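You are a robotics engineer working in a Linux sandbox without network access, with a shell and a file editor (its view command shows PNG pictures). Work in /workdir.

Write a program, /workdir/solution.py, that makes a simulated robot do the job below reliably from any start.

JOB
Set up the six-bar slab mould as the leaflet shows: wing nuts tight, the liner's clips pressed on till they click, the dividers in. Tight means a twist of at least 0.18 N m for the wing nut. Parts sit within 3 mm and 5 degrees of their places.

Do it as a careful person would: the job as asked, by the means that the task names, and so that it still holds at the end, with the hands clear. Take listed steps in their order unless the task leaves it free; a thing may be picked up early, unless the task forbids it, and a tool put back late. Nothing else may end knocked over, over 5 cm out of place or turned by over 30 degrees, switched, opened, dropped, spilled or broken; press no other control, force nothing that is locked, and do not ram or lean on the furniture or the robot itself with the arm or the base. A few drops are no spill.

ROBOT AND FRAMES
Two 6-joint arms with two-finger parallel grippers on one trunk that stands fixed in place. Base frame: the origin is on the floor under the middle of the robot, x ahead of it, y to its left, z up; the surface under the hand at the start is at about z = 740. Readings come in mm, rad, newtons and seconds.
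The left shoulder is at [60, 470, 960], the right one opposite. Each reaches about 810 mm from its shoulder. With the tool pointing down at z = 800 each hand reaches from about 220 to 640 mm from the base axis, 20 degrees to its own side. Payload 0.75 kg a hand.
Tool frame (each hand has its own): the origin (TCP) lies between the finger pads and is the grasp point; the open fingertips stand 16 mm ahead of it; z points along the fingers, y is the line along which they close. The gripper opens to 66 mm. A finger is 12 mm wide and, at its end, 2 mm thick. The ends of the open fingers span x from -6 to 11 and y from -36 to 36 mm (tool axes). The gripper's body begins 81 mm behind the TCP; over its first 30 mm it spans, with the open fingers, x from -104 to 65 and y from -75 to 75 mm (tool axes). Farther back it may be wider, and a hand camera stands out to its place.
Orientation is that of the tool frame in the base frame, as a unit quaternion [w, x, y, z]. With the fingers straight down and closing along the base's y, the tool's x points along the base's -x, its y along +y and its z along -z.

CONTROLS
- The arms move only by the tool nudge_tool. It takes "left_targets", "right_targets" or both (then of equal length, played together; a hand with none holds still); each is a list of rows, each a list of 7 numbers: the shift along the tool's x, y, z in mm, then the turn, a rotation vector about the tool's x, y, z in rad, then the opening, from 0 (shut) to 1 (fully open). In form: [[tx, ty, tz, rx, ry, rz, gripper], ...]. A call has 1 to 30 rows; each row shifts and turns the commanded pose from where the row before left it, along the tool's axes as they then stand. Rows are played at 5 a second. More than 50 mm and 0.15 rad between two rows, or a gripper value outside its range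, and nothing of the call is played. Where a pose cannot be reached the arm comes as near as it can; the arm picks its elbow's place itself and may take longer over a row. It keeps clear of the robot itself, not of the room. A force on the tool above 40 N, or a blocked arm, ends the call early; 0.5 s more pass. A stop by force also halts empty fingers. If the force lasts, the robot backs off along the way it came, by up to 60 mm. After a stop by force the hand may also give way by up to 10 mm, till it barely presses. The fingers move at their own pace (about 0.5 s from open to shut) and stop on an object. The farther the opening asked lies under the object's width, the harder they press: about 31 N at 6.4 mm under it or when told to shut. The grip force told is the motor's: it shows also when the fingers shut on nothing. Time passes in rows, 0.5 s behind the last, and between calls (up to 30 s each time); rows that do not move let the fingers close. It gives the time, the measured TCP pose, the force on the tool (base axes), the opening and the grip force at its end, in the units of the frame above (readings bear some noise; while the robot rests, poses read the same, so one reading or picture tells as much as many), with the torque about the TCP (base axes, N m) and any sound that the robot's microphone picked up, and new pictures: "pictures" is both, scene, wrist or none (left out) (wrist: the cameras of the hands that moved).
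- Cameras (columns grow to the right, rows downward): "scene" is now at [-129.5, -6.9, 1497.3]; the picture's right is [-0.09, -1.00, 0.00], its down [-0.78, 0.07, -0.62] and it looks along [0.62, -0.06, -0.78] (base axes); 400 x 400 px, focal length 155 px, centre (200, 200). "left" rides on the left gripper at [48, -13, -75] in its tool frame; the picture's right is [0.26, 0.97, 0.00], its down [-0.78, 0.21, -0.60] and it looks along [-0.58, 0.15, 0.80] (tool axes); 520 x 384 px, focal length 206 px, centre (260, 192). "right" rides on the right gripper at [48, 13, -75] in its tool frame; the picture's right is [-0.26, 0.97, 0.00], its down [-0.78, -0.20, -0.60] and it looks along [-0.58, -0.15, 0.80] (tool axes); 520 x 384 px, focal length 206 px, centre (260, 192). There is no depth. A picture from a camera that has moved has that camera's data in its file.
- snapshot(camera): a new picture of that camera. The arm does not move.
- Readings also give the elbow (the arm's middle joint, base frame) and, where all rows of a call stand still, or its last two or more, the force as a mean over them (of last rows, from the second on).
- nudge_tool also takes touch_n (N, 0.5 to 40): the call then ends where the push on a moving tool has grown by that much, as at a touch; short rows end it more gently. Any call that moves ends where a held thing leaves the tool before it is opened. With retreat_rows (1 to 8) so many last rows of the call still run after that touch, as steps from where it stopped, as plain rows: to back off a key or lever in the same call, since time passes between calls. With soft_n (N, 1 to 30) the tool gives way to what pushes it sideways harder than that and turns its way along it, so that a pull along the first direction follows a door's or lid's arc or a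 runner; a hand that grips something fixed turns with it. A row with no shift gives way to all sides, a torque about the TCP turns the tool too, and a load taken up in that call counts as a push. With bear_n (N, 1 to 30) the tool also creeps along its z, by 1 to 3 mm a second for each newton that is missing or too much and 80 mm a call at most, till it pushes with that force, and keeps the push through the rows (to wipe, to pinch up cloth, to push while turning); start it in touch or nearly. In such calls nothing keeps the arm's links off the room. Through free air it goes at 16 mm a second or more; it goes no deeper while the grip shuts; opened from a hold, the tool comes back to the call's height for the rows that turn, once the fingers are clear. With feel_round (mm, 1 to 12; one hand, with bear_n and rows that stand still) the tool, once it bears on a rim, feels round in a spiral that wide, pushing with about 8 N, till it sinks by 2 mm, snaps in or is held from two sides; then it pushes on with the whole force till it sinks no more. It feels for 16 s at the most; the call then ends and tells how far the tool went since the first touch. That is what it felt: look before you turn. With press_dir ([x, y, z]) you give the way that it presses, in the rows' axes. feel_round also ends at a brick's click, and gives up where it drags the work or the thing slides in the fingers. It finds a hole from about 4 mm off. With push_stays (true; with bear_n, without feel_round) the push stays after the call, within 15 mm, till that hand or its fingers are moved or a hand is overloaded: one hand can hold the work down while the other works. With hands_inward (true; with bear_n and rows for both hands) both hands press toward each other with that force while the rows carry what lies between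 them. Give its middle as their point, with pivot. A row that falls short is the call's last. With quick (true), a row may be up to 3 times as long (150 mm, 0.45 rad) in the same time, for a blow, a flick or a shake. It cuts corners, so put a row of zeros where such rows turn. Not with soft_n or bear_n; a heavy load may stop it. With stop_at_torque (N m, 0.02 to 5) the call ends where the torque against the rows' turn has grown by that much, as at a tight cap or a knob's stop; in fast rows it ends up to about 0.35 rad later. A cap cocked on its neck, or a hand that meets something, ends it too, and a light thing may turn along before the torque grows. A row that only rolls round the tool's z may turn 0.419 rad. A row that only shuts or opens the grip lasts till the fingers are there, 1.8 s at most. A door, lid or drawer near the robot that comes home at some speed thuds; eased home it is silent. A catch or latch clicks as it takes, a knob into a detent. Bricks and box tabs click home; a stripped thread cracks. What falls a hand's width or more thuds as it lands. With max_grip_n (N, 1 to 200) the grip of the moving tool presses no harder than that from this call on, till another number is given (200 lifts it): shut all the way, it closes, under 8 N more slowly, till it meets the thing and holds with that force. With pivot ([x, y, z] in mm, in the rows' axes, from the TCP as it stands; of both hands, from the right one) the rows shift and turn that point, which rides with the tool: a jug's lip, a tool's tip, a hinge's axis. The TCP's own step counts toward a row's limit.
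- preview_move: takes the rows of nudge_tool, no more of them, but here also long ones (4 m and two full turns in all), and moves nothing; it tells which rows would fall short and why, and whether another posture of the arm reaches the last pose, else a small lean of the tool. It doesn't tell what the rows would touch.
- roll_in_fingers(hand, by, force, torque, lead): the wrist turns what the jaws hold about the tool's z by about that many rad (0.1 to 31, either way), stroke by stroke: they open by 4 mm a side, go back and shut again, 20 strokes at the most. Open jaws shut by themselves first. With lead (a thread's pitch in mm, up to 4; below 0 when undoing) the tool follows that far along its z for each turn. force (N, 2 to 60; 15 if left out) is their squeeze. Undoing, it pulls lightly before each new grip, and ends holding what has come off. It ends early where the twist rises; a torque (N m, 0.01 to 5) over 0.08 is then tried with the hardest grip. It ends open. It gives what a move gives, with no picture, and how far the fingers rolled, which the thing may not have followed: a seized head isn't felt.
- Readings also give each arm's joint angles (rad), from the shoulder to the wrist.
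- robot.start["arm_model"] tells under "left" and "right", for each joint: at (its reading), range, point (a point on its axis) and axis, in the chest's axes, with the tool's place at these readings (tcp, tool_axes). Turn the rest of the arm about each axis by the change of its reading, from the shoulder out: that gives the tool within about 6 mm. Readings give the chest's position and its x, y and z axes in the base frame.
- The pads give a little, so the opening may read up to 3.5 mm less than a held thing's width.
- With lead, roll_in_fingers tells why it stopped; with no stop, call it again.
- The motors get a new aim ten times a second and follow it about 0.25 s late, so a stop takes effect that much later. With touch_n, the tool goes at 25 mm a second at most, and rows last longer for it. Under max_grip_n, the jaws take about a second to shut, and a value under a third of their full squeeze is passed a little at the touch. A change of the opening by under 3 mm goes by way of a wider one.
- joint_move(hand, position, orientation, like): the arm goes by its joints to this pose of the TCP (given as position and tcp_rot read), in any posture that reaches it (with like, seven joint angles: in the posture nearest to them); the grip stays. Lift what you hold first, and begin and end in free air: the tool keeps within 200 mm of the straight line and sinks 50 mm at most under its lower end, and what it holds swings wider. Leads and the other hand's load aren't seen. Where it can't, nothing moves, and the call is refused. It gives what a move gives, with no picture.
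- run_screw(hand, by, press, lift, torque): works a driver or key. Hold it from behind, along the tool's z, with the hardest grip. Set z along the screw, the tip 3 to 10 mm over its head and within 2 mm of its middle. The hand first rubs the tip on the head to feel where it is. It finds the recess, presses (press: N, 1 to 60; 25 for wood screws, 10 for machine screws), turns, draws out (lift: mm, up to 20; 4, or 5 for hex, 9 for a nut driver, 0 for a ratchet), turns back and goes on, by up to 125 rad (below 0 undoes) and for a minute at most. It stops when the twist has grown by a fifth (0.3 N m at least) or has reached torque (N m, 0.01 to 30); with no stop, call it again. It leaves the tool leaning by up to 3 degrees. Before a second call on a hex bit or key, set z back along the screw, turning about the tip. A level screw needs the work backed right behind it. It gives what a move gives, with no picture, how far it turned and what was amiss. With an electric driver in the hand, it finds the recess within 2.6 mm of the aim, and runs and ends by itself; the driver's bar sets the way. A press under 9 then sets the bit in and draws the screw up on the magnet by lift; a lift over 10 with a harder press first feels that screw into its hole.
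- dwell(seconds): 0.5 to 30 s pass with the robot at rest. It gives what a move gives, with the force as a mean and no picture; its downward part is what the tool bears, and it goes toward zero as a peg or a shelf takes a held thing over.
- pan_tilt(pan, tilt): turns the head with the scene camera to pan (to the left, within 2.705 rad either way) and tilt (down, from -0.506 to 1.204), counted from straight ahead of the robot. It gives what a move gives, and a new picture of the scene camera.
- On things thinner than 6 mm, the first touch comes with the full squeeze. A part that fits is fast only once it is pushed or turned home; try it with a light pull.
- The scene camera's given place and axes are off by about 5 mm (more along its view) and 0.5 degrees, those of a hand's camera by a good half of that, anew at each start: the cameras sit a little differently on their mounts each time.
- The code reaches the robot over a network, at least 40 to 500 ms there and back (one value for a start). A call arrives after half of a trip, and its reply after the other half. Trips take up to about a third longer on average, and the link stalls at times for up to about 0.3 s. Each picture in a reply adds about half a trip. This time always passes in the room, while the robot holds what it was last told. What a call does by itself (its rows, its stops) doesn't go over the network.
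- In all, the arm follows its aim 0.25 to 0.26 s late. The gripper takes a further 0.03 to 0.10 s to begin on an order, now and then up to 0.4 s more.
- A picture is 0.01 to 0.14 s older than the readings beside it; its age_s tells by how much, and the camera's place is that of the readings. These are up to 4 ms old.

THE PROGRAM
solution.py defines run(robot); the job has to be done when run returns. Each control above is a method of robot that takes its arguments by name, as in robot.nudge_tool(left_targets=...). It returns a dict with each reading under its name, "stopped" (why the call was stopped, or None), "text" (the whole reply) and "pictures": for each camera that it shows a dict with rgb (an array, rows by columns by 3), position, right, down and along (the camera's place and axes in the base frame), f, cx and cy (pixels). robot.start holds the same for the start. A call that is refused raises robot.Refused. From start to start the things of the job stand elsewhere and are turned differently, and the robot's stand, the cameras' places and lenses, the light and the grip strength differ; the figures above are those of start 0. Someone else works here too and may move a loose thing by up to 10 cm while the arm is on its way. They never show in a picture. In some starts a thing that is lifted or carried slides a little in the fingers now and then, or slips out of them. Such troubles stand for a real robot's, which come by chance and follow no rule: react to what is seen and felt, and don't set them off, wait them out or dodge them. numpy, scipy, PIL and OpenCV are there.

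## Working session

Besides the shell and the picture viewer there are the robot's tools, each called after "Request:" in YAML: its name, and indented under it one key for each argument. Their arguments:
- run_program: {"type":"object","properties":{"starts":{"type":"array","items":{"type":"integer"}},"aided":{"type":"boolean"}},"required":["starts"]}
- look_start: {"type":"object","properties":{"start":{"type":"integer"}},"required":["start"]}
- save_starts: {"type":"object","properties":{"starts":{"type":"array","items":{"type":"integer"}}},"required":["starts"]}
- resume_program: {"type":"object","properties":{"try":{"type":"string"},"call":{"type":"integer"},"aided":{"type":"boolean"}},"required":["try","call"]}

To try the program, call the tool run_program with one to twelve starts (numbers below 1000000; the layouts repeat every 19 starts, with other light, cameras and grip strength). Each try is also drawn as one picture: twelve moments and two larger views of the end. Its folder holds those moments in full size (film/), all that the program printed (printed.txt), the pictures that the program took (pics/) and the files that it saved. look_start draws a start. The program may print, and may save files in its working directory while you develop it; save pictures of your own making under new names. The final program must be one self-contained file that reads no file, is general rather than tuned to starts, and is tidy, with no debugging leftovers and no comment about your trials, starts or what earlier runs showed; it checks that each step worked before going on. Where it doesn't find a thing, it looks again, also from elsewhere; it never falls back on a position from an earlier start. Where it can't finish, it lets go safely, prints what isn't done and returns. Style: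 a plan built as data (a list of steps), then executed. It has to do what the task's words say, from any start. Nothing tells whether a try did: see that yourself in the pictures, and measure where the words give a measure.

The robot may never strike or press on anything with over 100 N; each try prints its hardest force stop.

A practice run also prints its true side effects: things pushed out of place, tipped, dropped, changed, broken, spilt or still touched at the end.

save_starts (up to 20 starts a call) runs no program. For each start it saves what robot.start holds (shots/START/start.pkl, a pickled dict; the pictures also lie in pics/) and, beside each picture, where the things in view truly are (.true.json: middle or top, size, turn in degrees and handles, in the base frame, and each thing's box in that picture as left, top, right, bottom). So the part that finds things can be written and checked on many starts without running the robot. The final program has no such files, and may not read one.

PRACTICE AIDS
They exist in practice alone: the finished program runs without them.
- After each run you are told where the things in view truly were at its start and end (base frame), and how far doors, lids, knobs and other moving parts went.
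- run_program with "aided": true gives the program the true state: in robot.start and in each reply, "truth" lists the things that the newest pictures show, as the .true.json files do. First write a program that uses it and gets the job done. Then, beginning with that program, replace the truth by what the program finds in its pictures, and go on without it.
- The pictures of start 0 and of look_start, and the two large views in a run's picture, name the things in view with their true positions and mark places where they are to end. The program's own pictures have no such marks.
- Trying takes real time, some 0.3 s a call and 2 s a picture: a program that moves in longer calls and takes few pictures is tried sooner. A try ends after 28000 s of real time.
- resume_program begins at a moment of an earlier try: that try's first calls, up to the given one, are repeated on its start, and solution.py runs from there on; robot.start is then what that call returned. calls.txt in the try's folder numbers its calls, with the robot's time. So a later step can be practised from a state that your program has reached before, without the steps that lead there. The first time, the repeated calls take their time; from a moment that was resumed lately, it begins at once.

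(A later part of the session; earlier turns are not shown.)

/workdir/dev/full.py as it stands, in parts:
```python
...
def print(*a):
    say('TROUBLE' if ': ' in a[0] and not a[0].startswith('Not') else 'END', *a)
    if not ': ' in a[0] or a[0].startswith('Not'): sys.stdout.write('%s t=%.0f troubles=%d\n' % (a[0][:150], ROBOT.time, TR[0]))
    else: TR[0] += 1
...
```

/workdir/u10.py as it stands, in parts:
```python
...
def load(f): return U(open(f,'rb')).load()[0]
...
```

Request:
run_program:
  starts: [2,15]
  aided: true

```text
start 2: the program ran to its end; ended at 760 s after 222 calls; force stops 0; side effects: none; picture: runs/035_start2/film.png
truly, at the start (base frame, mm): long wall middle [482.0, 215.0, 780.0], turned 0.0 degrees; end wall middle [552.0, 330.0, 780.0], turned 0.0 degrees; long wall middle [539.0, 500.0, 771.0], turned 165.0 degrees; end wall middle [552.0, 390.0, 780.0], turned 0.0 degrees; small liner middle [578.0, -376.0, 780.0], turned 119.0 degrees; long divider middle [447.0, -280.0, 780.0], turned -90.0 degrees; short divider middle [402.0, -280.0, 780.0], turned -90.0 degrees; short divider middle [357.0, -280.0, 780.0], turned -90.0 degrees; wing nut middle [356.0, 63.0, 758.0], turned 91.0 degrees; wing nut middle [304.0, 227.0, 749.0], turned -3.0 degrees; wing nut middle [631.0, 265.0, 758.0], turned 90.0 degrees; wing nut middle [357.0, 487.0, 749.0], turned -127.0 degrees; liner clip middle [352.0, 367.0, 763.0], turned 148.0 degrees; liner clip middle [303.0, -133.0, 754.0], turned -62.0 degrees; liner clip middle [596.0, -177.0, 763.0], turned -36.0 degrees; liner clip middle [295.0, -221.0, 754.0], turned 85.0 degrees
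truly, at the end (base frame, mm): long wall middle [595.0, 19.0, 794.0], turned -90.0 degrees; end wall middle [552.0, 330.0, 780.0], turned 0.0 degrees; long wall middle [747.0, 564.0, 749.0], turned 153.0 degrees; end wall middle [552.0, 390.0, 780.0], turned 0.0 degrees; small liner middle [578.0, -376.0, 780.0], turned 119.0 degrees; long divider middle [447.0, -280.0, 780.0], turned -90.0 degrees; short divider middle [402.0, -280.0, 780.0], turned -90.0 degrees; short divider middle [357.0, -280.0, 780.0], turned -90.0 degrees; wing nut middle [631.0, 265.0, 758.0], turned 90.0 degrees; liner clip middle [352.0, 367.0, 763.0], turned 148.0 degrees; liner clip middle [303.0, -133.0, 754.0], turned -62.0 degrees; liner clip middle [596.0, -177.0, 763.0], turned -35.0 degrees; liner clip middle [295.0, -221.0, 754.0], turned 85.0 degrees
Not done: put on the near long wall, put in the right end wall, put in the left end wall, start the near left wing nut, tighten the near left wing nut t=760 troubles=8

start 15: the program ran to its end; ended at 1163 s after 466 calls; force stops 0; side effects: none; picture: runs/035_start15/film.png
truly, at the start (base frame, mm): long wall middle [432.0, 265.0, 780.0], turned 0.0 degrees; end wall middle [502.0, 380.0, 780.0], turned 0.0 degrees; long wall middle [432.0, 320.0, 780.0], turned 0.0 degrees; end wall middle [502.0, 440.0, 780.0], turned 0.0 degrees; small liner middle [525.0, -317.0, 780.0], turned 147.0 degrees; long divider middle [397.0, -230.0, 780.0], turned -90.0 degrees; short divider middle [352.0, -230.0, 780.0], turned -90.0 degrees; short divider middle [307.0, -230.0, 780.0], turned -90.0 degrees; wing nut middle [575.0, 519.0, 749.0], turned 54.0 degrees; wing nut middle [449.0, 567.0, 749.0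], turned -176.0 degrees; wing nut middle [326.0, 185.0, 758.0], turned 115.0 degrees; liner clip middle [380.0, 460.0, 763.0], turned -104.0 degrees; liner clip middle [554.0, -136.0, 763.0], turned 142.0 degrees; liner clip middle [317.0, 35.0, 763.0], turned 90.0 degrees; liner clip middle [496.0, -150.0, 763.0], turned -21.0 degrees; slab mould board middle [432.0, 70.0, 755.0], turned -90.0 degrees
truly, at the end (base frame, mm): long wall middle [547.0, 71.0, 794.0], turned 90.0 degrees; end wall middle [474.0, 172.0, 794.0], turned 0.0 degrees; long wall middle [399.0, 71.0, 794.0], turned -90.0 degrees; end wall middle [474.0, -31.0, 794.0], turned 180.0 degrees; small liner middle [526.0, -316.0, 780.0], turned 147.0 degrees; long divider middle [398.0, -229.0, 780.0], turned -90.0 degrees; short divider middle [353.0, -229.0, 780.0], turned -90.0 degrees; short divider middle [308.0, -229.0, 780.0], turned -90.0 degrees; wing nut middle [425.0, -71.0, 768.0], turned 106.0 degrees; liner clip middle [381.0, 461.0, 763.0], turned -104.0 degrees; liner clip middle [555.0, -135.0, 763.0], turned 142.0 degrees; liner clip middle [318.0, 36.0, 763.0], turned 90.0 degrees; liner clip middle [497.0, -149.0, 763.0], turned -21.0 degrees
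Not done: tighten the near right wing nut, start the far left wing nut, tighten the far left wing nut, start the far right wing nut, tighten the far r t=1163 troubles=12
```

```bash
cd /workdir; grep -v found runs/035_start15/log.txt | cut -c1-200
```

```text
STEP find the parts [0 0s cpu 0]
STEP put on the far long wall [24 70s cpu 21]
  [28 99s] took long wall left w 18 17.4 True lean 30.2 [ 0.4 0.2 -1.5]
  [29 101s] approach left early 0.0 lean 30.2 cost 0.2
  [31 111s] watcher True
  [32 112s] jump left long wall 53.7 129 68.0 126 [ 0.78 0.53 16.02 0.02 -0.02 -0. ]
  [33 112s] jump right long wall 35.9 179 89.2 233 [ -1.18 -1.28 -16.1 -0.02 0.02 0.01]
  [34 115s] jump left long wall 45.5 125 65.7 137 [ 4.76 0.62 15.93 0.02 -0.03 -0. ]
  [35 115s] jump right long wall 34.9 172 89.2 235 [ -5.19 -0.92 -15.08 -0.01 0.03 0. ]
  [37 118s] align [-2.1 -0.5 -2.1] [2.2 0.5 2.8] 0
  [40 120s] depth [[-0.4 0.8 60.4] [-1.3 0.7 70.5]] 0
  [43 127s] depth [[-1.2 2.1 53.4] [-2. 1.4 73.2]] 0
  [49 135s] align [-0.9 -0.3 -1.9] [0.9 0.3 2.1] 0
  [52 138s] depth [[-1. 1.3 59.9] [-1.6 1.1 70.1]] 0
  [55 145s] depth [[-1.5 1.4 56.2] [-1.3 1. 70.1]] 0
  [61 152s] align [-1.3 -0.3 -1.4] [1.6 0.3 1.7] 0
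  [64 154s] depth [[-1.2 0.5 61.8] [-0.6 0.5 62.7]] 0
  [65 158s] down [[-0.6 0.7 -0.7] [-1.1 0.7 -0.7]]
  [69 162s] left at [[ 0.4 0.1 0.2] [-0.6 0.1 0.1]] 0 (array([113.,   0.,  45.]), 90.0, 0)
STEP put on the near long wall [69 162s cpu 41]
  [73 172s] took long wall left w 18 17.4 True lean 0.1 [-0.7 -0.3 0. ]
  [74 174s] approach left early 0.0 lean 0.3 cost 0.0
  [76 183s] watcher False
  [79 188s] align [-1.7 1.6 -2.1] [1.9 1.6 3. ] 0
  [81 190s] depth [[-1.2 1. 62.9] [-1.4 1. 61.8]] 0
  [82 194s] down [[-0.7 0.7 -0.1] [-1.2 0.7 -0.4]]
  [86 197s] jump left long wall 48.3 198 73.1 180 [ 0.42 0.09 -0.73 0.05 -0.01 0. ]
  [86 197s] left at [[ 0. -0.4 -1.9] [ 0.2 -0.4 -0.3]] 0 (array([-36.,   1.,  45.]), -90.0, 0)
STEP put in the right end wall [86 197s cpu 49]
  [90 207s] took end wall left w 12 11.5 True lean 29.5 [-1.8 -0.4 0.6]
  [91 209s] approach left early 0.0 lean 29.5 cost 2.3
      play 94 left 1 e [  0. -18.  42.  -3. -22.   9.] w 11.5
  [94 217s] align [-0.8 1.1 -1.9] [0.8 1.2 2.2] 0
  [96 219s] depth [[-2.3 0.5 52.7] [-2.3 0.4 53.1]] 0
  [97 222s] down [[-1.1 -0.7 1. ] [-1.1 -1. 2. ]]
  [101 226s] left at [[ 0.9 0.1 -1.6] [ 0.9 -1.1 0.1]] 0 (array([  40., -101.,   45.]), 179.0, 0)
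STEP put in the left end wall [101 226s cpu 55]
  [105 235s] took end wall left w 12 11.5 True lean 0.2 [-0.8 0.4 0.5]
  [106 237s] approach left early 0.0 lean 0.4 cost 0.0
  [108 242s] align [ 0.7 -0.1 0.6] [0.8 0.3 1.3] 0
  [110 244s] depth [[ 1.8 -0.3 63.4] [ 2. -0.1 56. ]] 0
  [112 250s] depth [[ 3.4 -1.7 63.2] [ 3.6 -0.5 55.6]] 0
  [112 250s] watcher False
  [113 252s] align [-0.4 0.6 -1.1] [0.4 0.7 1.9] 0
  [115 254s] depth [[-1.7 0.2 52.9] [-1.7 -0.3 54.7]] 0
  [116 257s] down [[-0.4 0.2 0.9] [-0.4 -0.5 1. ]]
  [120 260s] left at [[-0.2 0.2 0.4] [-0.2 -0.4 0.4]] 0 (array([ 41., 102.,  45.]), 0.0, 0)
STEP start the near left wing nut [120 260s cpu 59]
  [122 271s] inspect (89.41565210664464, array([-106.,  115.,    9.]), np.float64(-64.0), np.float64(0.0)) (array([-106.,  115.,    9.]), 116.0, 0)
  [126 281s] took wing nut left w 12.6 11.8 True lean 1.0 [ 0.4 0.6 -0.6]
  [127 283s] approach left early 0.0 lean 0.8 cost 0.0
  [129 288s] align [ 0. -0.1 0.3] [0.1 0.1 0.3] 0
  [132 293s] pull 4.3 94.0
  [135 298s] align [-0.9 0.1 -1. ] [0.9 0.2 1. ] 0
  [138 304s] pull 1.6 92.7
STEP tighten the near left wing nut [142 309s cpu 69]
  [142 309s] fork left 0.0
  [144 310s] nut (0.81, 144, array([-1.2,  0.3,  8.6]), np.float64(-79.0)) (array([-35., 129.,  91.]), 101.0, 0)
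  [147 316s] stroke 7.0 -4.9 False -112.2 [-0.2 1.3 0.1] [-1.4 1. -1.4]
  [149 322s] stroke 6.5 -9.7 False -112.4 [ 0. -0.4 -0. ] [-1.7 0.3 -1.9]
  [151 328s] stroke 6.0 -8.3 False -112.3 [-0.2 -1.4 0.6] [-1.7 -0. -1.4]
  [153 335s] stroke 5.5 -9.2 False -112.1 [-0.7 -0.2 -0.4] [-1.4 0.7 -2.5]
  [155 341s] stroke 5.0 -7.2 False -112.2 [ 0.2 -0.1 0.4] [-1.6 0.1 -2.1]
  [157 348s] stroke 4.5 -8.0 False -112.0 [ 0. -0.7 -0.2] [-1.5 -0.1 -1.9]
  [159 354s] stroke 4.0 -8.7 False -112.6 [0.1 0.3 0.1] [-1.1 0.8 -2.2]
  [161 360s] stroke 3.5 -11.7 False -112.5 [-1.2 0.1 -0.7] [-1.2 1.2 -2.2]
  [163 367s] stroke 3.0 -9.2 False -112.7 [ 1.8 -0.2 0.7] [-1.3 0.4 -1.9]
  [165 373s] stroke 2.5 -12.8 False -112.3 [0.1 1.4 0. ] [-0.7 2.4 -2.4]
  [167 383s] stroke 2.0 -8.7 False -112.8 [0.9 0.7 0.4] [-1.1 1.7 -1.9]
  [169 392s] stroke 1.5 -8.5 False -113.2 [ 0.2 -0.1 0.2] [-1.5 0.4 -1.6]
   !! 171 nudge_tool stopped in row 21 (left hand): the torque grew by the amount asked; the commanded pose is now the measured one
  [171 401s] stroke 1.0 6.3 True -75.1 [ 0. -0.9 0.7] [-1.6 0.3 -1.2]
  [173 404s] wring -34.1 -80.2
  [174 405s] wring -47.3 -85.3
  [178 408s] nut (0.81, 135, array([0.3, 1.6, 4.4]), np.float64(-80.0)) (array([-35., 129.,  86.]), 101.0, 0)
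TROUBLE tighten the near left wing nut: the wing nut is not tight yet
STEP tighten the near left wing nut [178 408s cpu 70]
  [178 408s] fork left 0.0
  [180 412s] nut (0.81, 140, array([-1.4,  0. ,  3.2]), np.float64(-79.0)) (array([-35., 129.,  86.]), 101.0, 0)
   !! 183 nudge_tool stopped in row 4 (left hand): the torque grew by the amount asked; the commanded pose is now the measured one
  [183 417s] stroke 3.2 4.2 True -96.6 [0.4 0.2 0.5] [-0.5 2.6 -1.8]
  [185 420s] wring -4.2 -102.4
  [186 422s] wring -33.1 -108.0
  [187 423s] wring -20.7 -113.6
  [188 424s] wring -24.3 -119.2
  [189 426s] wring -15.0 -124.6
  [190 428s] wring -31.6 -130.2
  [191 429s] wring -15.2 -136.6
   !! 192 nudge_tool stopped in row 3 (left hand): the held thing left the tool; the commanded pose is now the measured one
TROUBLE tighten the near left wing nut: the left arm was stopped: stopped in row 3 (left hand): the held thing left the tool; the commanded pose is now the measured one
STEP tighten the near left wing nut [195 435s cpu 71]
  [195 435s] fork left 0.0
  [197 438s] nut (0.77, 146, array([-1.7,  0.7,  4.4]), np.float64(83.0)) (array([-35., 129.,  86.]), 82.0, 0)
   !! 200 nudge_tool stopped in row 3 (left hand): the torque grew by the amount asked; the commanded pose is now the measured one
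  [200 443s] stroke 4.4 -14.7 True -108.0 [ 0.6 -0.1 0.7] [-1.6 -0.6 -0.8]
  [202 446s] wring -78.2 -112.4
  [206 449s] nut (0.83, 134, array([1.5, 1.3, 4.8]), np.float64(75.0)) (array([-35., 129.,  86.]), 75.0, 0)
TROUBLE tighten the near left wing nut: the wing nut is not tight yet
STEP tighten the near left wing nut [206 449s cpu 72]
  [206 449s] fork left 0.0
  [208 453s] nut (0.8, 147, array([-0.5, -0.1,  0.9]), np.float64(75.0)) (array([-35., 129.,  86.]), 75.0, 0)
   !! 211 nudge_tool stopped in row 7 (left hand): the torque grew by the amount asked; the commanded pose is now the measured one
  [211 460s] stroke 0.9 4.9 True 67.4 [0.4 0.1 0.8] [ 1.7 1.7 -1. ]
  [213 462s] wring -18.4 62.2
  [214 464s] wring -62.3 57.0
  [218 468s] nut (0.79, 137, array([-1.2, -0.2,  3.7]), np.float64(66.0)) (array([-35., 129.,  86.]), 66.0, 0)
TROUBLE tighten the near left wing nut: the wing nut is not tight yet
STEP tighten the near left wing nut [218 468s cpu 73]
  [218 468s] fork left 0.0
  [220 471s] nut (0.84, 143, array([-0.5,  0.4,  1.7]), np.float64(66.0)) (array([-35., 129.,  86.]), 66.0, 0)
   !! 223 nudge_tool stopped in row 8 (left hand): the torque grew by the amount asked; the commanded pose is now the measured one
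  [223 477s] stroke 1.7 -1.4 True 58.2 [ 0.1 -0.2 0. ] [ 1.6 0.8 -1.6]
  [225 480s] wring -58.6 53.7
  [229 484s] nut (0.75, 134, array([-1.2, -0.3,  4.4]), np.float64(60.0)) (array([-35., 129.,  86.]), 60.0, 0)
TROUBLE tighten the near left wing nut: the wing nut is not tight yet
STEP tighten the near left wing nut [229 484s cpu 74]
  [229 484s] fork left 0.0
  [231 487s] nut (0.81, 144, array([-0.4,  0.4,  0.9]), np.float64(60.0)) (array([-35., 129.,  86.]), 60.0, 0)
   !! 234 nudge_tool stopped in row 8 (left hand): the torque grew by the amount asked; the commanded pose is now the measured one
  [234 493s] stroke 0.9 -2.4 True 52.0 [-0.4 0.1 -0.7] [ 2.4 0.7 -1.4]
  [236 496s] wring -57.6 47.3
  [240 500s] nut (0.79, 136, array([-0.7, -0.3,  2.4]), np.float64(53.0)) (array([-35., 129.,  86.]), 53.0, 0)
STEP start the near right wing nut [240 500s cpu 75]
  [242 508s] inspect (80.860258924049, array([ 17., 498.,  -0.]), np.float64(4.0), np.float64(0.0)) (array([ 17., 497.,   0.]), -176.0, 0)
  [246 518s] took wing nut left w 12.6 11.8 True lean 19.5 [1.1 0.2 0.5]
  [247 520s] approach left early 0.0 lean 18.7 cost 0.1
   !! 248 nudge_tool left hand out of reach, approached as far as the arm can: row 18 (row 18: joint 6 at its end (1 is at the shoulder); short by 21.0 mm and 0.052 rad)
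      play 248 left 20 e [-22. -95.   6.   3.  10. -82.] w 11.8 [ 1.01  0.84  0.92 -0.02  1.06  3.14]
   !! 249 nudge_tool left hand out of reach, approached as far as the arm can: row 2 (row 2: joint 6 at its end (1 is at the shoulder); short by 10.0 mm and 0.14 rad)
      play 249 left 4 e [ -65. -147.    5.  120.   22. 5751.] w 11.8 [ 1.06  0.85  0.96 -0.17  1.   -2.7 ]
   !! 250 nudge_tool left hand out of reach, approached as far as the arm can: row 1 (row 1: joint 6 at its end (1 is at the shoulder); short by 4.0 mm and 0.401 rad)
      play 250 left 5 e [ -66. -145.   -1.  127.   30. 5747.] w 11.8 [ 1.06  0.85  0.97 -0.17  0.99 -2.69]
   !! 251 nudge_tool left hand out of reach, approached as far as the arm can: row 1 (row 1: joint 6 at its end (1 is at the shoulder); short by 5.0 mm and 0.401 rad)
      play 251 left 5 e [ -69. -150.   10.  129.   18. 5760.] w 11.8 [ 1.06  0.85  0.96 -0.16  1.   -2.7 ]
  [251 529s] align [19.5 5.9 88.5] [26.5 12. 90.8] 0
      play 253 left 48 e [ -85. -176.   10.  142.   25. 5746.] w 11.8 [ 1.06  0.86  0.96 -0.16  1.   -2.7 ]
      play 254 left 6 e [ -72.  -49. -210.   61.  248. -434.] w 11.8 [0.97 0.89 0.9  0.13 1.06 2.69]
   !! 255 nudge_tool left hand out of reach, approached as far as the arm can: row 1 (row 1: the arm is stretched; short by 52.0 mm and 0.175 rad)
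      play 256 left 47 e [ -84.  -24. -283.   80.  298. -516.] w 11.5 [0.97 0.89 0.89 0.13 1.08 2.69]
  [256 549s] pull 15.6 186.5
   !! 258 nudge_tool left hand out of reach, approached as far as the arm can: row 1 (row 1: the arm is stretched; short by 65.0 mm and 0.209 rad)
      play 258 left 10 e [-187.   59. -646.  400.  570. 4767.] w 11.5 [ 1.05  0.86  0.95 -0.16  1.01 -2.7 ]
   !! 260 nudge_tool left hand out of reach, approached as far as the arm can: row 1 (row 1: the arm is stretched; short by 12.0 mm and 0.367 rad)
      play 260 left 12 e [-187.   76. -688.  401.  596. 4831.] w 11.5 [ 1.05  0.86  0.95 -0.16  1.01 -2.7 ]
   !! 262 nudge_tool left hand out of reach, approached as far as the arm can: row 1 (row 1: the arm is stretched; short by 11.0 mm and 0.332 rad)
      play 262 left 11 e [-193.  106. -721.  426.  657. 4880.] w 11.5 [ 1.06  0.83  1.02 -0.18  0.93 -2.68]
  [263 558s] align [ 29.1 17.7 158.3] [ 49.6 29.8 159.9] 0
   !! 264 nudge_tool left hand out of reach, approached as far as the arm can: row 1 (row 1: the arm is stretched; short by 12.0 mm and 0.349 rad)
      play 267 left 84 e [ -92.  -96.   32.  230.   43. 5742.] w 11.5 [ 1.06  0.83  1.03 -0.18  0.91 -2.68]
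   !! 268 nudge_tool left hand out of reach, approached as far as the arm can: row 1 (row 1: joint 6 at its end (1 is at the shoulder); short by 1.0 mm and 0.419 rad)
      play 268 left 3 e [   7. -125.   89. -123.  -28.  413.] w 11.5 [0.96 0.86 0.98 0.17 0.98 2.65]
   !! 269 nudge_tool left hand out of reach, approached as far as the arm can: row 1 (row 1: joint 6 at its end (1 is at the shoulder); short by 49.0 mm and 0.314 rad)
      play 269 left 21 e [   2. -117.   99. -113.  -44.  409.] w 11.5 [0.96 0.85 0.97 0.17 1.   2.65]
  [269 577s] pull -0.3 135.6
   !! 270 nudge_tool left hand out of reach, approached as far as the arm can: row 1 (row 1: joint 6 at its end (1 is at the shoulder); short by 36.0 mm and 0.332 rad)
      play 270 left 12 e [  -3. -126.   97. -113.  -28.  413.] w 11.5 [0.96 0.86 0.98 0.17 0.98 2.65]
   !! 271 nudge_tool left hand out of reach, approached as far as the arm can: row 1 (row 1: joint 6 at its end (1 is at the shoulder); short by 52.0 mm and 0.367 rad)
STEP tighten the near right wing nut [273 582s cpu 84]
  [273 582s] fork right 0.0
  [276 589s] nut (0.47, 144, array([-0.1,  0.2,  4.7]), np.float64(102.0)) (array([  -9., -141.,   19.]), 105.0, 134)
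  [279 595s] stroke 4.7 -7.2 False 112.0 [0.7 0. 0.3] [-0.3 -1.2 -4.3]
  [281 601s] stroke 4.2 -4.9 False 112.1 [0.1 0. 0.1] [-1.4 -0.6 -3.6]
  [283 608s] stroke 3.7 -6.0 False 112.2 [-0.8 -0.1 -0.9] [-1.5 -0.6 -3.2]
  [285 614s] stroke 3.2 -9.7 False 112.4 [-0.1 0.6 0.3] [-1.4 -0.4 -3.9]
  [287 620s] stroke 2.7 -3.0 False 112.1 [-0.3 -0.2 0.4] [-1.6 -0.3 -3.8]
  [289 627s] stroke 2.2 -5.2 False 112.2 [-0.1 0.5 -0. ] [-1.8 -1.1 -3.7]
  [291 636s] stroke 1.7 -7.1 False 112.6 [ 0.3 0.3 -0.1] [-3. 1.8 -3.7]
  [293 645s] stroke 1.2 -4.8 False 112.6 [-0.8 -0.3 0.4] [-4. 0.6 -3.1]
  [295 655s] stroke 0.7 -10.0 False 112.7 [ 0.3 -1. -1.5] [-4.1 3.1 -3. ]
   !! 297 nudge_tool stopped in row 12 (right hand): the torque grew by the amount asked; the commanded pose is now the measured one
  [297 661s] stroke 0.2 -49.8 True -19.3 [ 0.7 0.3 -0.2] [ 0.8 -1.1 -3.2]
  [299 664s] wring -93.1 -15.4
  [303 668s] nut (0.52, 139, array([-0.7,  0.4,  6.1]), np.float64(-98.0)) (array([  -9., -141.,   19.]), 105.0, 134)
TROUBLE tighten the near right wing nut: the wing nut is not tight yet
STEP tighten the near right wing nut [303 668s cpu 86]
  [303 668s] fork right 0.0
  [305 670s] nut (0.48, 145, array([-0.1,  1.3,  2.5]), np.float64(-100.0)) (array([  -9., -141.,   19.]), 105.0, 134)
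  [308 676s] stroke 2.5 -7.8 False 112.4 [-0.7 0.1 0.9] [-2.3 -2. -4.1]
  [310 685s] stroke 2.0 -7.3 False 112.6 [ 0.1 0.4 -1.1] [-3. 2.8 -4. ]
  [312 694s] stroke 1.5 -10.3 False 112.6 [-0.1 -0.3 0.4] [-4.7 1. -3.5]
  [314 704s] stroke 1.0 -13.9 False 112.7 [-0.6 0.4 -0. ] [-3.9 2.2 -3.2]
  [316 713s] stroke 0.5 -9.9 False 112.9 [0.3 0.1 0.3] [-3.6 2.9 -2.5]
  [318 722s] stroke 0.0 -8.0 False 112.8 [-0.3 0.1 0.1] [-5. 3.9 -2.2]
   !! 320 nudge_tool stopped in row 13 (right hand): the torque grew by the amount asked; the commanded pose is now the measured one
  [320 729s] stroke 0.0 -18.0 True -4.5 [-0.8 0.3 -0.4] [-1.7 -9.7 -4.5]
   !! 322 nudge_tool stopped in row 3 (right hand): the held thing left the tool; the commanded pose is now the measured one
TROUBLE tighten the near right wing nut: the right arm was stopped: stopped in row 3 (right hand): the held thing left the tool; the commanded pose is now the measured one
STEP tighten the near right wing nut [326 736s cpu 87]
  [326 736s] fork right 0.0
  [328 737s] nut (0.47, 140, array([0. , 0.2, 1.1]), np.float64(-103.0)) (array([  -9., -141.,   19.]), 105.0, 134)
  [331 745s] stroke 1.1 -5.2 False 112.3 [0.1 0.3 0.7] [-0.4 0.1 -2.4]
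  [333 754s] stroke 0.6 -10.0 False 112.5 [-0. 0.1 0.3] [-3.7 2.5 -2.8]
  [335 763s] stroke 0.1 -10.2 False 112.9 [-0.2 -0.8 0. ] [-3. 1.8 -2.3]
   !! 337 nudge_tool stopped in row 12 (right hand): the torque grew by the amount asked; the commanded pose is now the measured one
  [337 770s] stroke 0.0 -27.9 True -20.2 [ 0. 0.7 -0.5] [ 1.9 -4.8 -4.2]
  [339 772s] wring -36.0 -15.1
  [340 774s] wring -31.9 -9.2
  [341 775s] wring -25.8 -3.9
  [342 777s] wring -9.3 2.4
  [343 778s] wring -9.4 7.9
  [344 779s] wring -14.5 13.8
   !! 345 nudge_tool stopped in row 3 (right hand): the held thing left the tool; the commanded pose is now the measured one
TROUBLE tighten the near right wing nut: the right arm was stopped: stopped in row 3 (right hand): the held thing left the tool; the commanded pose is now the measured one
STEP tighten the near right wing nut [348 784s cpu 88]
  [348 784s] fork right 0.0
  [350 786s] nut (0.46, 132, array([0.4, 1. , 2.7]), np.float64(-124.0)) (array([  -8., -141.,   19.]), 105.0, 134)
  [353 792s] stroke 2.7 -6.1 False 112.2 [0.2 0.5 0.4] [-1. -0.7 -3.4]
  [355 798s] stroke 2.2 -6.0 False 112.2 [-0.3 -0.3 0.3] [-1. -0.9 -2.6]
  [357 807s] stroke 1.7 -9.3 False 112.6 [-0.2 0.2 0.3] [-4.8 3.2 -3.5]
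  [359 816s] stroke 1.2 -6.3 False 112.7 [-0.6 -0.1 -0.5] [-3.4 1.5 -3.3]
  [361 826s] stroke 0.7 -9.2 False 112.6 [-0.5 -0.5 -0.3] [-5. 1.9 -2.6]
  [363 835s] stroke 0.2 -3.2 False 113.1 [ 0.8 -0.4 0.1] [-2.7 1.5 -2.1]
  [365 844s] stroke 0.0 -12.3 False 113.2 [-0.2 0.5 -0. ] [-5.6 5. -2.3]
  [367 853s] stroke 0.0 -10.2 False 112.9 [ 0. 0. -0.9] [-5. 3.5 -2.1]
  [369 863s] stroke 0.0 -3.9 False 113.3 [-0.4 0.1 0. ] [-1.7 0.6 -2.2]
  [371 872s] stroke 0.0 -9.3 False 113.3 [-0.5 0.3 -0. ] [-4.7 3. -1.8]
  [373 881s] stroke 0.0 -11.3 False 113.6 [ 0.4 -0.7 -0. ] [-3.4 2.4 -2.1]
  [375 890s] stroke 0.0 -11.0 False 113.7 [-0.7 0.5 -0.3] [-5.7 4. -2.1]
  [377 899s] stroke 0.0 -9.1 False 113.7 [-0.8 -0.6 -0.4] [-3.4 3. -2. ]
TROUBLE tighten the near right wing nut: the wing nut does not come down
STEP tighten the near right wing nut [379 902s cpu 89]
  [379 902s] fork right 0.0
  [381 905s] nut (0.51, 147, array([-1. ,  1.1,  5.1]), np.float64(-100.0)) (array([  -8., -141.,   19.]), 105.0, 134)
  [384 911s] stroke 5.1 -6.1 False 113.7 [-1.2 -0.3 -0.3] [-2.3 -1.7 -3.6]
  [386 917s] stroke 4.6 -9.0 False 113.6 [-0.4 0.2 -0.1] [-2.2 -0.9 -2.8]
  [388 924s] stroke 4.1 -2.9 False 113.5 [0. 0.1 0.1] [-1.2 -0.7 -3.4]
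  [390 930s] stroke 3.6 -5.0 False 113.7 [-0.6 -0.3 -0.6] [-1.8 -0.3 -2.7]
  [392 936s] stroke 3.1 -7.8 False 113.7 [-0.8 -0.3 -0.8] [-4.5 -0.5 -5.2]
  [394 943s] stroke 2.6 -4.9 False 113.7 [-1.1 0.7 -0.5] [-3.1 -0.4 -3.6]
  [396 949s] stroke 2.1 -7.8 False 113.8 [-0.1 1.3 0.7] [-1.7 -0.2 -3.8]
  [398 958s] stroke 1.6 -7.9 False 114.0 [-0.3 0.6 0. ] [-4.8 1.3 -3.4]
  [400 968s] stroke 1.1 -12.3 False 114.2 [ 0.4 -1.1 -0.5] [-3.4 0.6 -3.2]
  [402 977s] stroke 0.6 -11.2 False 114.5 [-1.1 0.3 0.9] [-4.8 1.5 -2.3]
  [404 986s] stroke 0.1 -7.3 False 114.3 [-0.9 -0.4 0.3] [-3.4 1.6 -2.2]
      play 405 right 14 e [ 4. -3. 10. -1. -5. 47.] w 20.2
   !! 406 nudge_tool stopped in row 13 (right hand): the torque grew by the amount asked; the commanded pose is now the measured one
  [406 993s] stroke 0.0 17.1 True -2.8 [ 0.6 -0.5 -0.7] [ -1.6 -12.1 -4.4]
  [408 996s] wring -8.7 2.7
  [409 997s] wring -6.9 8.5
  [410 999s] wring -7.9 14.1
  [411 1000s] wring -7.5 19.8
  [412 1001s] wring -13.0 25.4
  [413 1002s] wring -11.6 31.0
  [414 1004s] wring -12.3 37.0
  [415 1005s] wring -7.6 42.8
  [419 1009s] nut (0.48, 147, array([-0.9,  1.5,  5.1]), np.float64(-106.0)) (array([  -8., -141.,   19.]), 105.0, 134)
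TROUBLE tighten the near right wing nut: the wing nut is not tight yet
STEP tighten the near right wing nut [419 1009s cpu 90]
  [419 1009s] fork right 0.0
  [421 1012s] nut (0.49, 140, array([-0.1,  0.1,  2. ]), np.float64(-99.0)) (array([  -8., -141.,   19.]), 105.0, 134)
  [424 1019s] stroke 2.0 -9.8 False 112.4 [-0.6 -0.5 -1.6] [-1. -0.7 -3. ]
  [426 1028s] stroke 1.5 -7.9 False 112.5 [0. 0.4 1.3] [-2.4 0.2 -3.5]
  [428 1038s] stroke 1.0 -9.3 False 112.2 [-0.7 0.5 -0.2] [-3.4 2.2 -3. ]
   !! 430 nudge_tool stopped in row 12 (right hand): the torque grew by the amount asked; the commanded pose is now the measured one
  [430 1044s] stroke 0.5 -9.9 True -17.1 [ 0.6 -0.6 0.2] [ 1.3 -6.7 -4.1]
  [432 1046s] wring -26.8 -12.3
  [433 1048s] wring -26.6 -6.5
   !! 434 nudge_tool stopped in row 3 (right hand): the held thing left the tool; the commanded pose is now the measured one
TROUBLE tighten the near right wing nut: the right arm was stopped: stopped in row 3 (right hand): the held thing left the tool; the commanded pose is now the measured one
STEP tighten the near right wing nut [437 1053s cpu 91]
  [437 1053s] fork right 0.0
  [439 1054s] nut (0.49, 136, array([-0.3,  0.5,  1.7]), np.float64(-101.0)) (array([  -7., -141.,   19.]), 106.0, 134)
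  [442 1062s] stroke 1.7 -6.0 False 112.3 [-0.6 0.2 1. ] [-1.2 -0.1 -3.2]
  [444 1071s] stroke 1.2 -9.9 False 112.3 [-0.2 0.4 -0. ] [-4.4 2.3 -3.4]
  [446 1082s] stroke 0.7 -12.9 False 112.5 [-0.2 0.2 0.1] [-20.6 6.4 -7.8]
  [448 1092s] stroke 0.2 -9.4 False 112.8 [ 1. -0.5 -0.6] [-4. 2.9 -2.1]
  [450 1101s] stroke 0.0 -6.9 False 112.7 [-0. -0.2 -0.2] [-5.2 4.3 -2. ]
  [452 1110s] stroke 0.0 -9.1 False 112.9 [ 0.6 -0. -0.1] [-4.7 3.1 -2.1]
  [454 1119s] stroke 0.0 -12.0 False 113.3 [-1.1 0.5 -0.2] [-4.3 2.3 -2. ]
  [456 1128s] stroke 0.0 -5.9 False 113.2 [-0.7 -1. 0.6] [-3.2 1.5 -2. ]
  [458 1138s] stroke 0.0 -11.1 False 113.4 [-0.1 0.3 -0.8] [-6.2 5.9 -2.2]
  [460 1147s] stroke 0.0 -10.0 False 113.3 [-0.3 -0.8 -0.6] [-1.4 0.8 -2. ]
  [462 1156s] stroke 0.0 -12.1 False 113.6 [-0.2 0.4 0.1] [-3.9 3.5 -2.1]
TROUBLE tighten the near right wing nut: the wing nut does not come down
      play 466 right 12 e [ 17. -24.  20. -14.   6.  47.] w 25.8
END Not done: tighten the near right wing nut, start the far left wing nut, tighten the far left wing nut, start the far right wing nut, tighten the far right wing nut, put in the liner, press on the 
```

```bash
cd /workdir && grep -v found runs/035_start2/log.txt | cut -c1-230 | head -70; cd runs/035_start15; ls -l --time-style=+%T state* log.txt film.png | awk '{print $6,$7}' | tr '\n' ' '; ls -l --time-style=+%T ../035_start2/state* | awk '{print $6,$7}' | sed 's/.*start2.//;' | wc -l;  ls -l --time-style=+%T ../035_start2/log.txt
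```

```text
STEP find the parts [0 0s cpu 0]
STEP put on the far long wall [24 71s cpu 23]
  [30 105s] took long wall left w 18 17.6 True lean 45.0 [-1.7 0.8 -0.5]
  [31 106s] approach left early 0.0 lean 44.7 cost 1.5
   !! 34 joint_move heard: thud
TROUBLE put on the far long wall: the long wall slipped out of the fingers
   !! 35 joint_move stopped (left hand): the held thing left the tool; the commanded pose is now the measured one
STEP put on the far long wall [35 113s cpu 29]
  [40 122s] took long wall left w 18 17.6 True lean 0.6 [-0.1 0.1 1. ]
  [49 143s] took long wall right w 62 61.6 True lean 90.0 [-1.3 -0.2 0.4]
  [52 146s] approach right early 50.0 lean 90.4 cost 7.2
  [54 158s] watcher False
  [55 159s] align [-0.6 -0.1 -2.6] [1.1 0.1 4.1] 0
  [57 161s] depth [[ 1.2 -0.2 69.3] [ 1.4 -0.2 70.1]] 0
  [59 167s] depth [[ 1.5 -0.7 62.9] [ 0.7 -0.7 61.5]] 0
  [60 169s] down [[ 0.5 -1.2 48.2] [-0. -1.2 44.7]]
  [64 173s] left at [[ 0.1 0.1 -0.8] [ 0.3 0.1 -0.3]] 0 (array([113.,  -1.,  45.]), -90.0, 180)
STEP put on the near long wall [64 173s cpu 35]
TROUBLE put on the near long wall: no long wall can be brought to its place
STEP put on the near long wall [88 247s cpu 49]
TROUBLE put on the near long wall: no long wall can be brought to its place
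STEP put on the near long wall [110 335s cpu 66]
TROUBLE put on the near long wall: no long wall can be brought to its place
STEP put on the near long wall [132 422s cpu 82]
TROUBLE put on the near long wall: no long wall can be brought to its place
STEP put on the near long wall [154 504s cpu 98]
TROUBLE put on the near long wall: no long wall can be brought to its place
STEP put on the near long wall [176 589s cpu 109]
TROUBLE put on the near long wall: no long wall can be brought to its place
STEP put on the near long wall [198 665s cpu 120]
TROUBLE put on the near long wall: no long wall can be brought to its place
END Not done: put on the near long wall, put in the right end wall, put in the left end wall, start the near left wing nut, tighten the near left wing nut, start the near right wing nut, tighten the near right wing nut, start the 
00:00:00 film.png 04:59:05 log.txt 04:36:58 state_000.pkl 04:37:55 state_024.pkl 04:39:31 state_069.pkl 04:40:07 state_086.pkl 04:40:40 state_101.pkl 04:41:18 state_120.pkl 04:42:11 state_142.pkl 04:43:26 state_178.pkl 04:43:49 state_195.pkl 04:44:00 state_206.pkl 04:44:13 state_218.pkl 04:44:27 state_229.pkl 04:44:39 state_240.pkl 04:45:53 state_273.pkl 04:47:28 state_303.pkl 04:49:05 state_326.pkl 04:50:21 state_348.pkl 04:53:09 state_379.pkl 04:55:31 state_419.pkl 04:56:22 state_437.pkl 10
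-rw-r--r-- 1 agent agent 3340 04:46:30 ../035_start2/log.txt
```

```bash
cd /workdir && sed -n 24,37p runs/035_start2/calls.txt | cut -c1-250; sed -n 24,37p runs/034_start2/calls.txt | cut -c1-150; python3 - <<'E'
import pickle,numpy as np
np.set_printoptions(precision=2,suppress=True,linewidth=200)
f=open('runs/035_start2/plays.pkl','rb')
try:
    while 1:
        p=pickle.load(f)
        if 24<p[1]<36: print(p[0],p[1],p[2],len(p[3]),p[5],p[-1])
except EOFError: pass
E
```

```text
24 71.2 s nudge_tool
25 95.8 s nudge_tool
26 97.6 s joint_move
27 99.1 s nudge_tool
28 100.9 s nudge_tool
29 103.4 s nudge_tool
30 104.9 s nudge_tool
31 106.5 s nudge_tool
32 109.3 s nudge_tool
33 110.6 s joint_move
34 112.0 s joint_move
35 113.1 s joint_move
36 114.9 s joint_move
37 117.5 s nudge_tool
24 70.4 s nudge_tool
25 95.3 s nudge_tool
26 97.1 s joint_move
27 98.7 s nudge_tool
28 100.5 s nudge_tool
29 102.8 s nudge_tool
30 104.4 s nudge_tool
31 105.9 s nudge_tool
32 109.0 s nudge_tool
33 110.2 s joint_move
34 111.7 s joint_move
35 116.2 s nudge_tool
36 121.2 s nudge_tool
37 122.7 s nudge_tool
left 25 [ 0.09 -0.35  1.76  0.    1.35 -0.01] 5 [-0.15 -0.03  2.12 -0.55  0.39  0.28] travel
left 27 [-0.32  0.18  2.38 -0.94 -0.3   0.48] 3 [-0.37  0.24  2.46 -1.05 -0.49  0.54] travel
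left 28 [-0.37  0.24  2.46 -1.05 -0.49  0.54] 1 [-0.34  0.3   2.42 -1.   -0.5   0.52] line_up
left 29 [-0.34  0.3   2.42 -1.   -0.5   0.52] 4 [-0.31  0.4   2.36 -0.9  -0.52  0.44] take
left 31 [-0.3   0.4   2.36 -0.9  -0.52  0.43] 3 [-0.3   0.26  2.36 -1.14 -0.44  0.7 ] take
left 32 [-0.3   0.26  2.36 -1.14 -0.44  0.7 ] 3 [-0.24  0.19  2.21 -0.98 -0.3   0.52] travel
```

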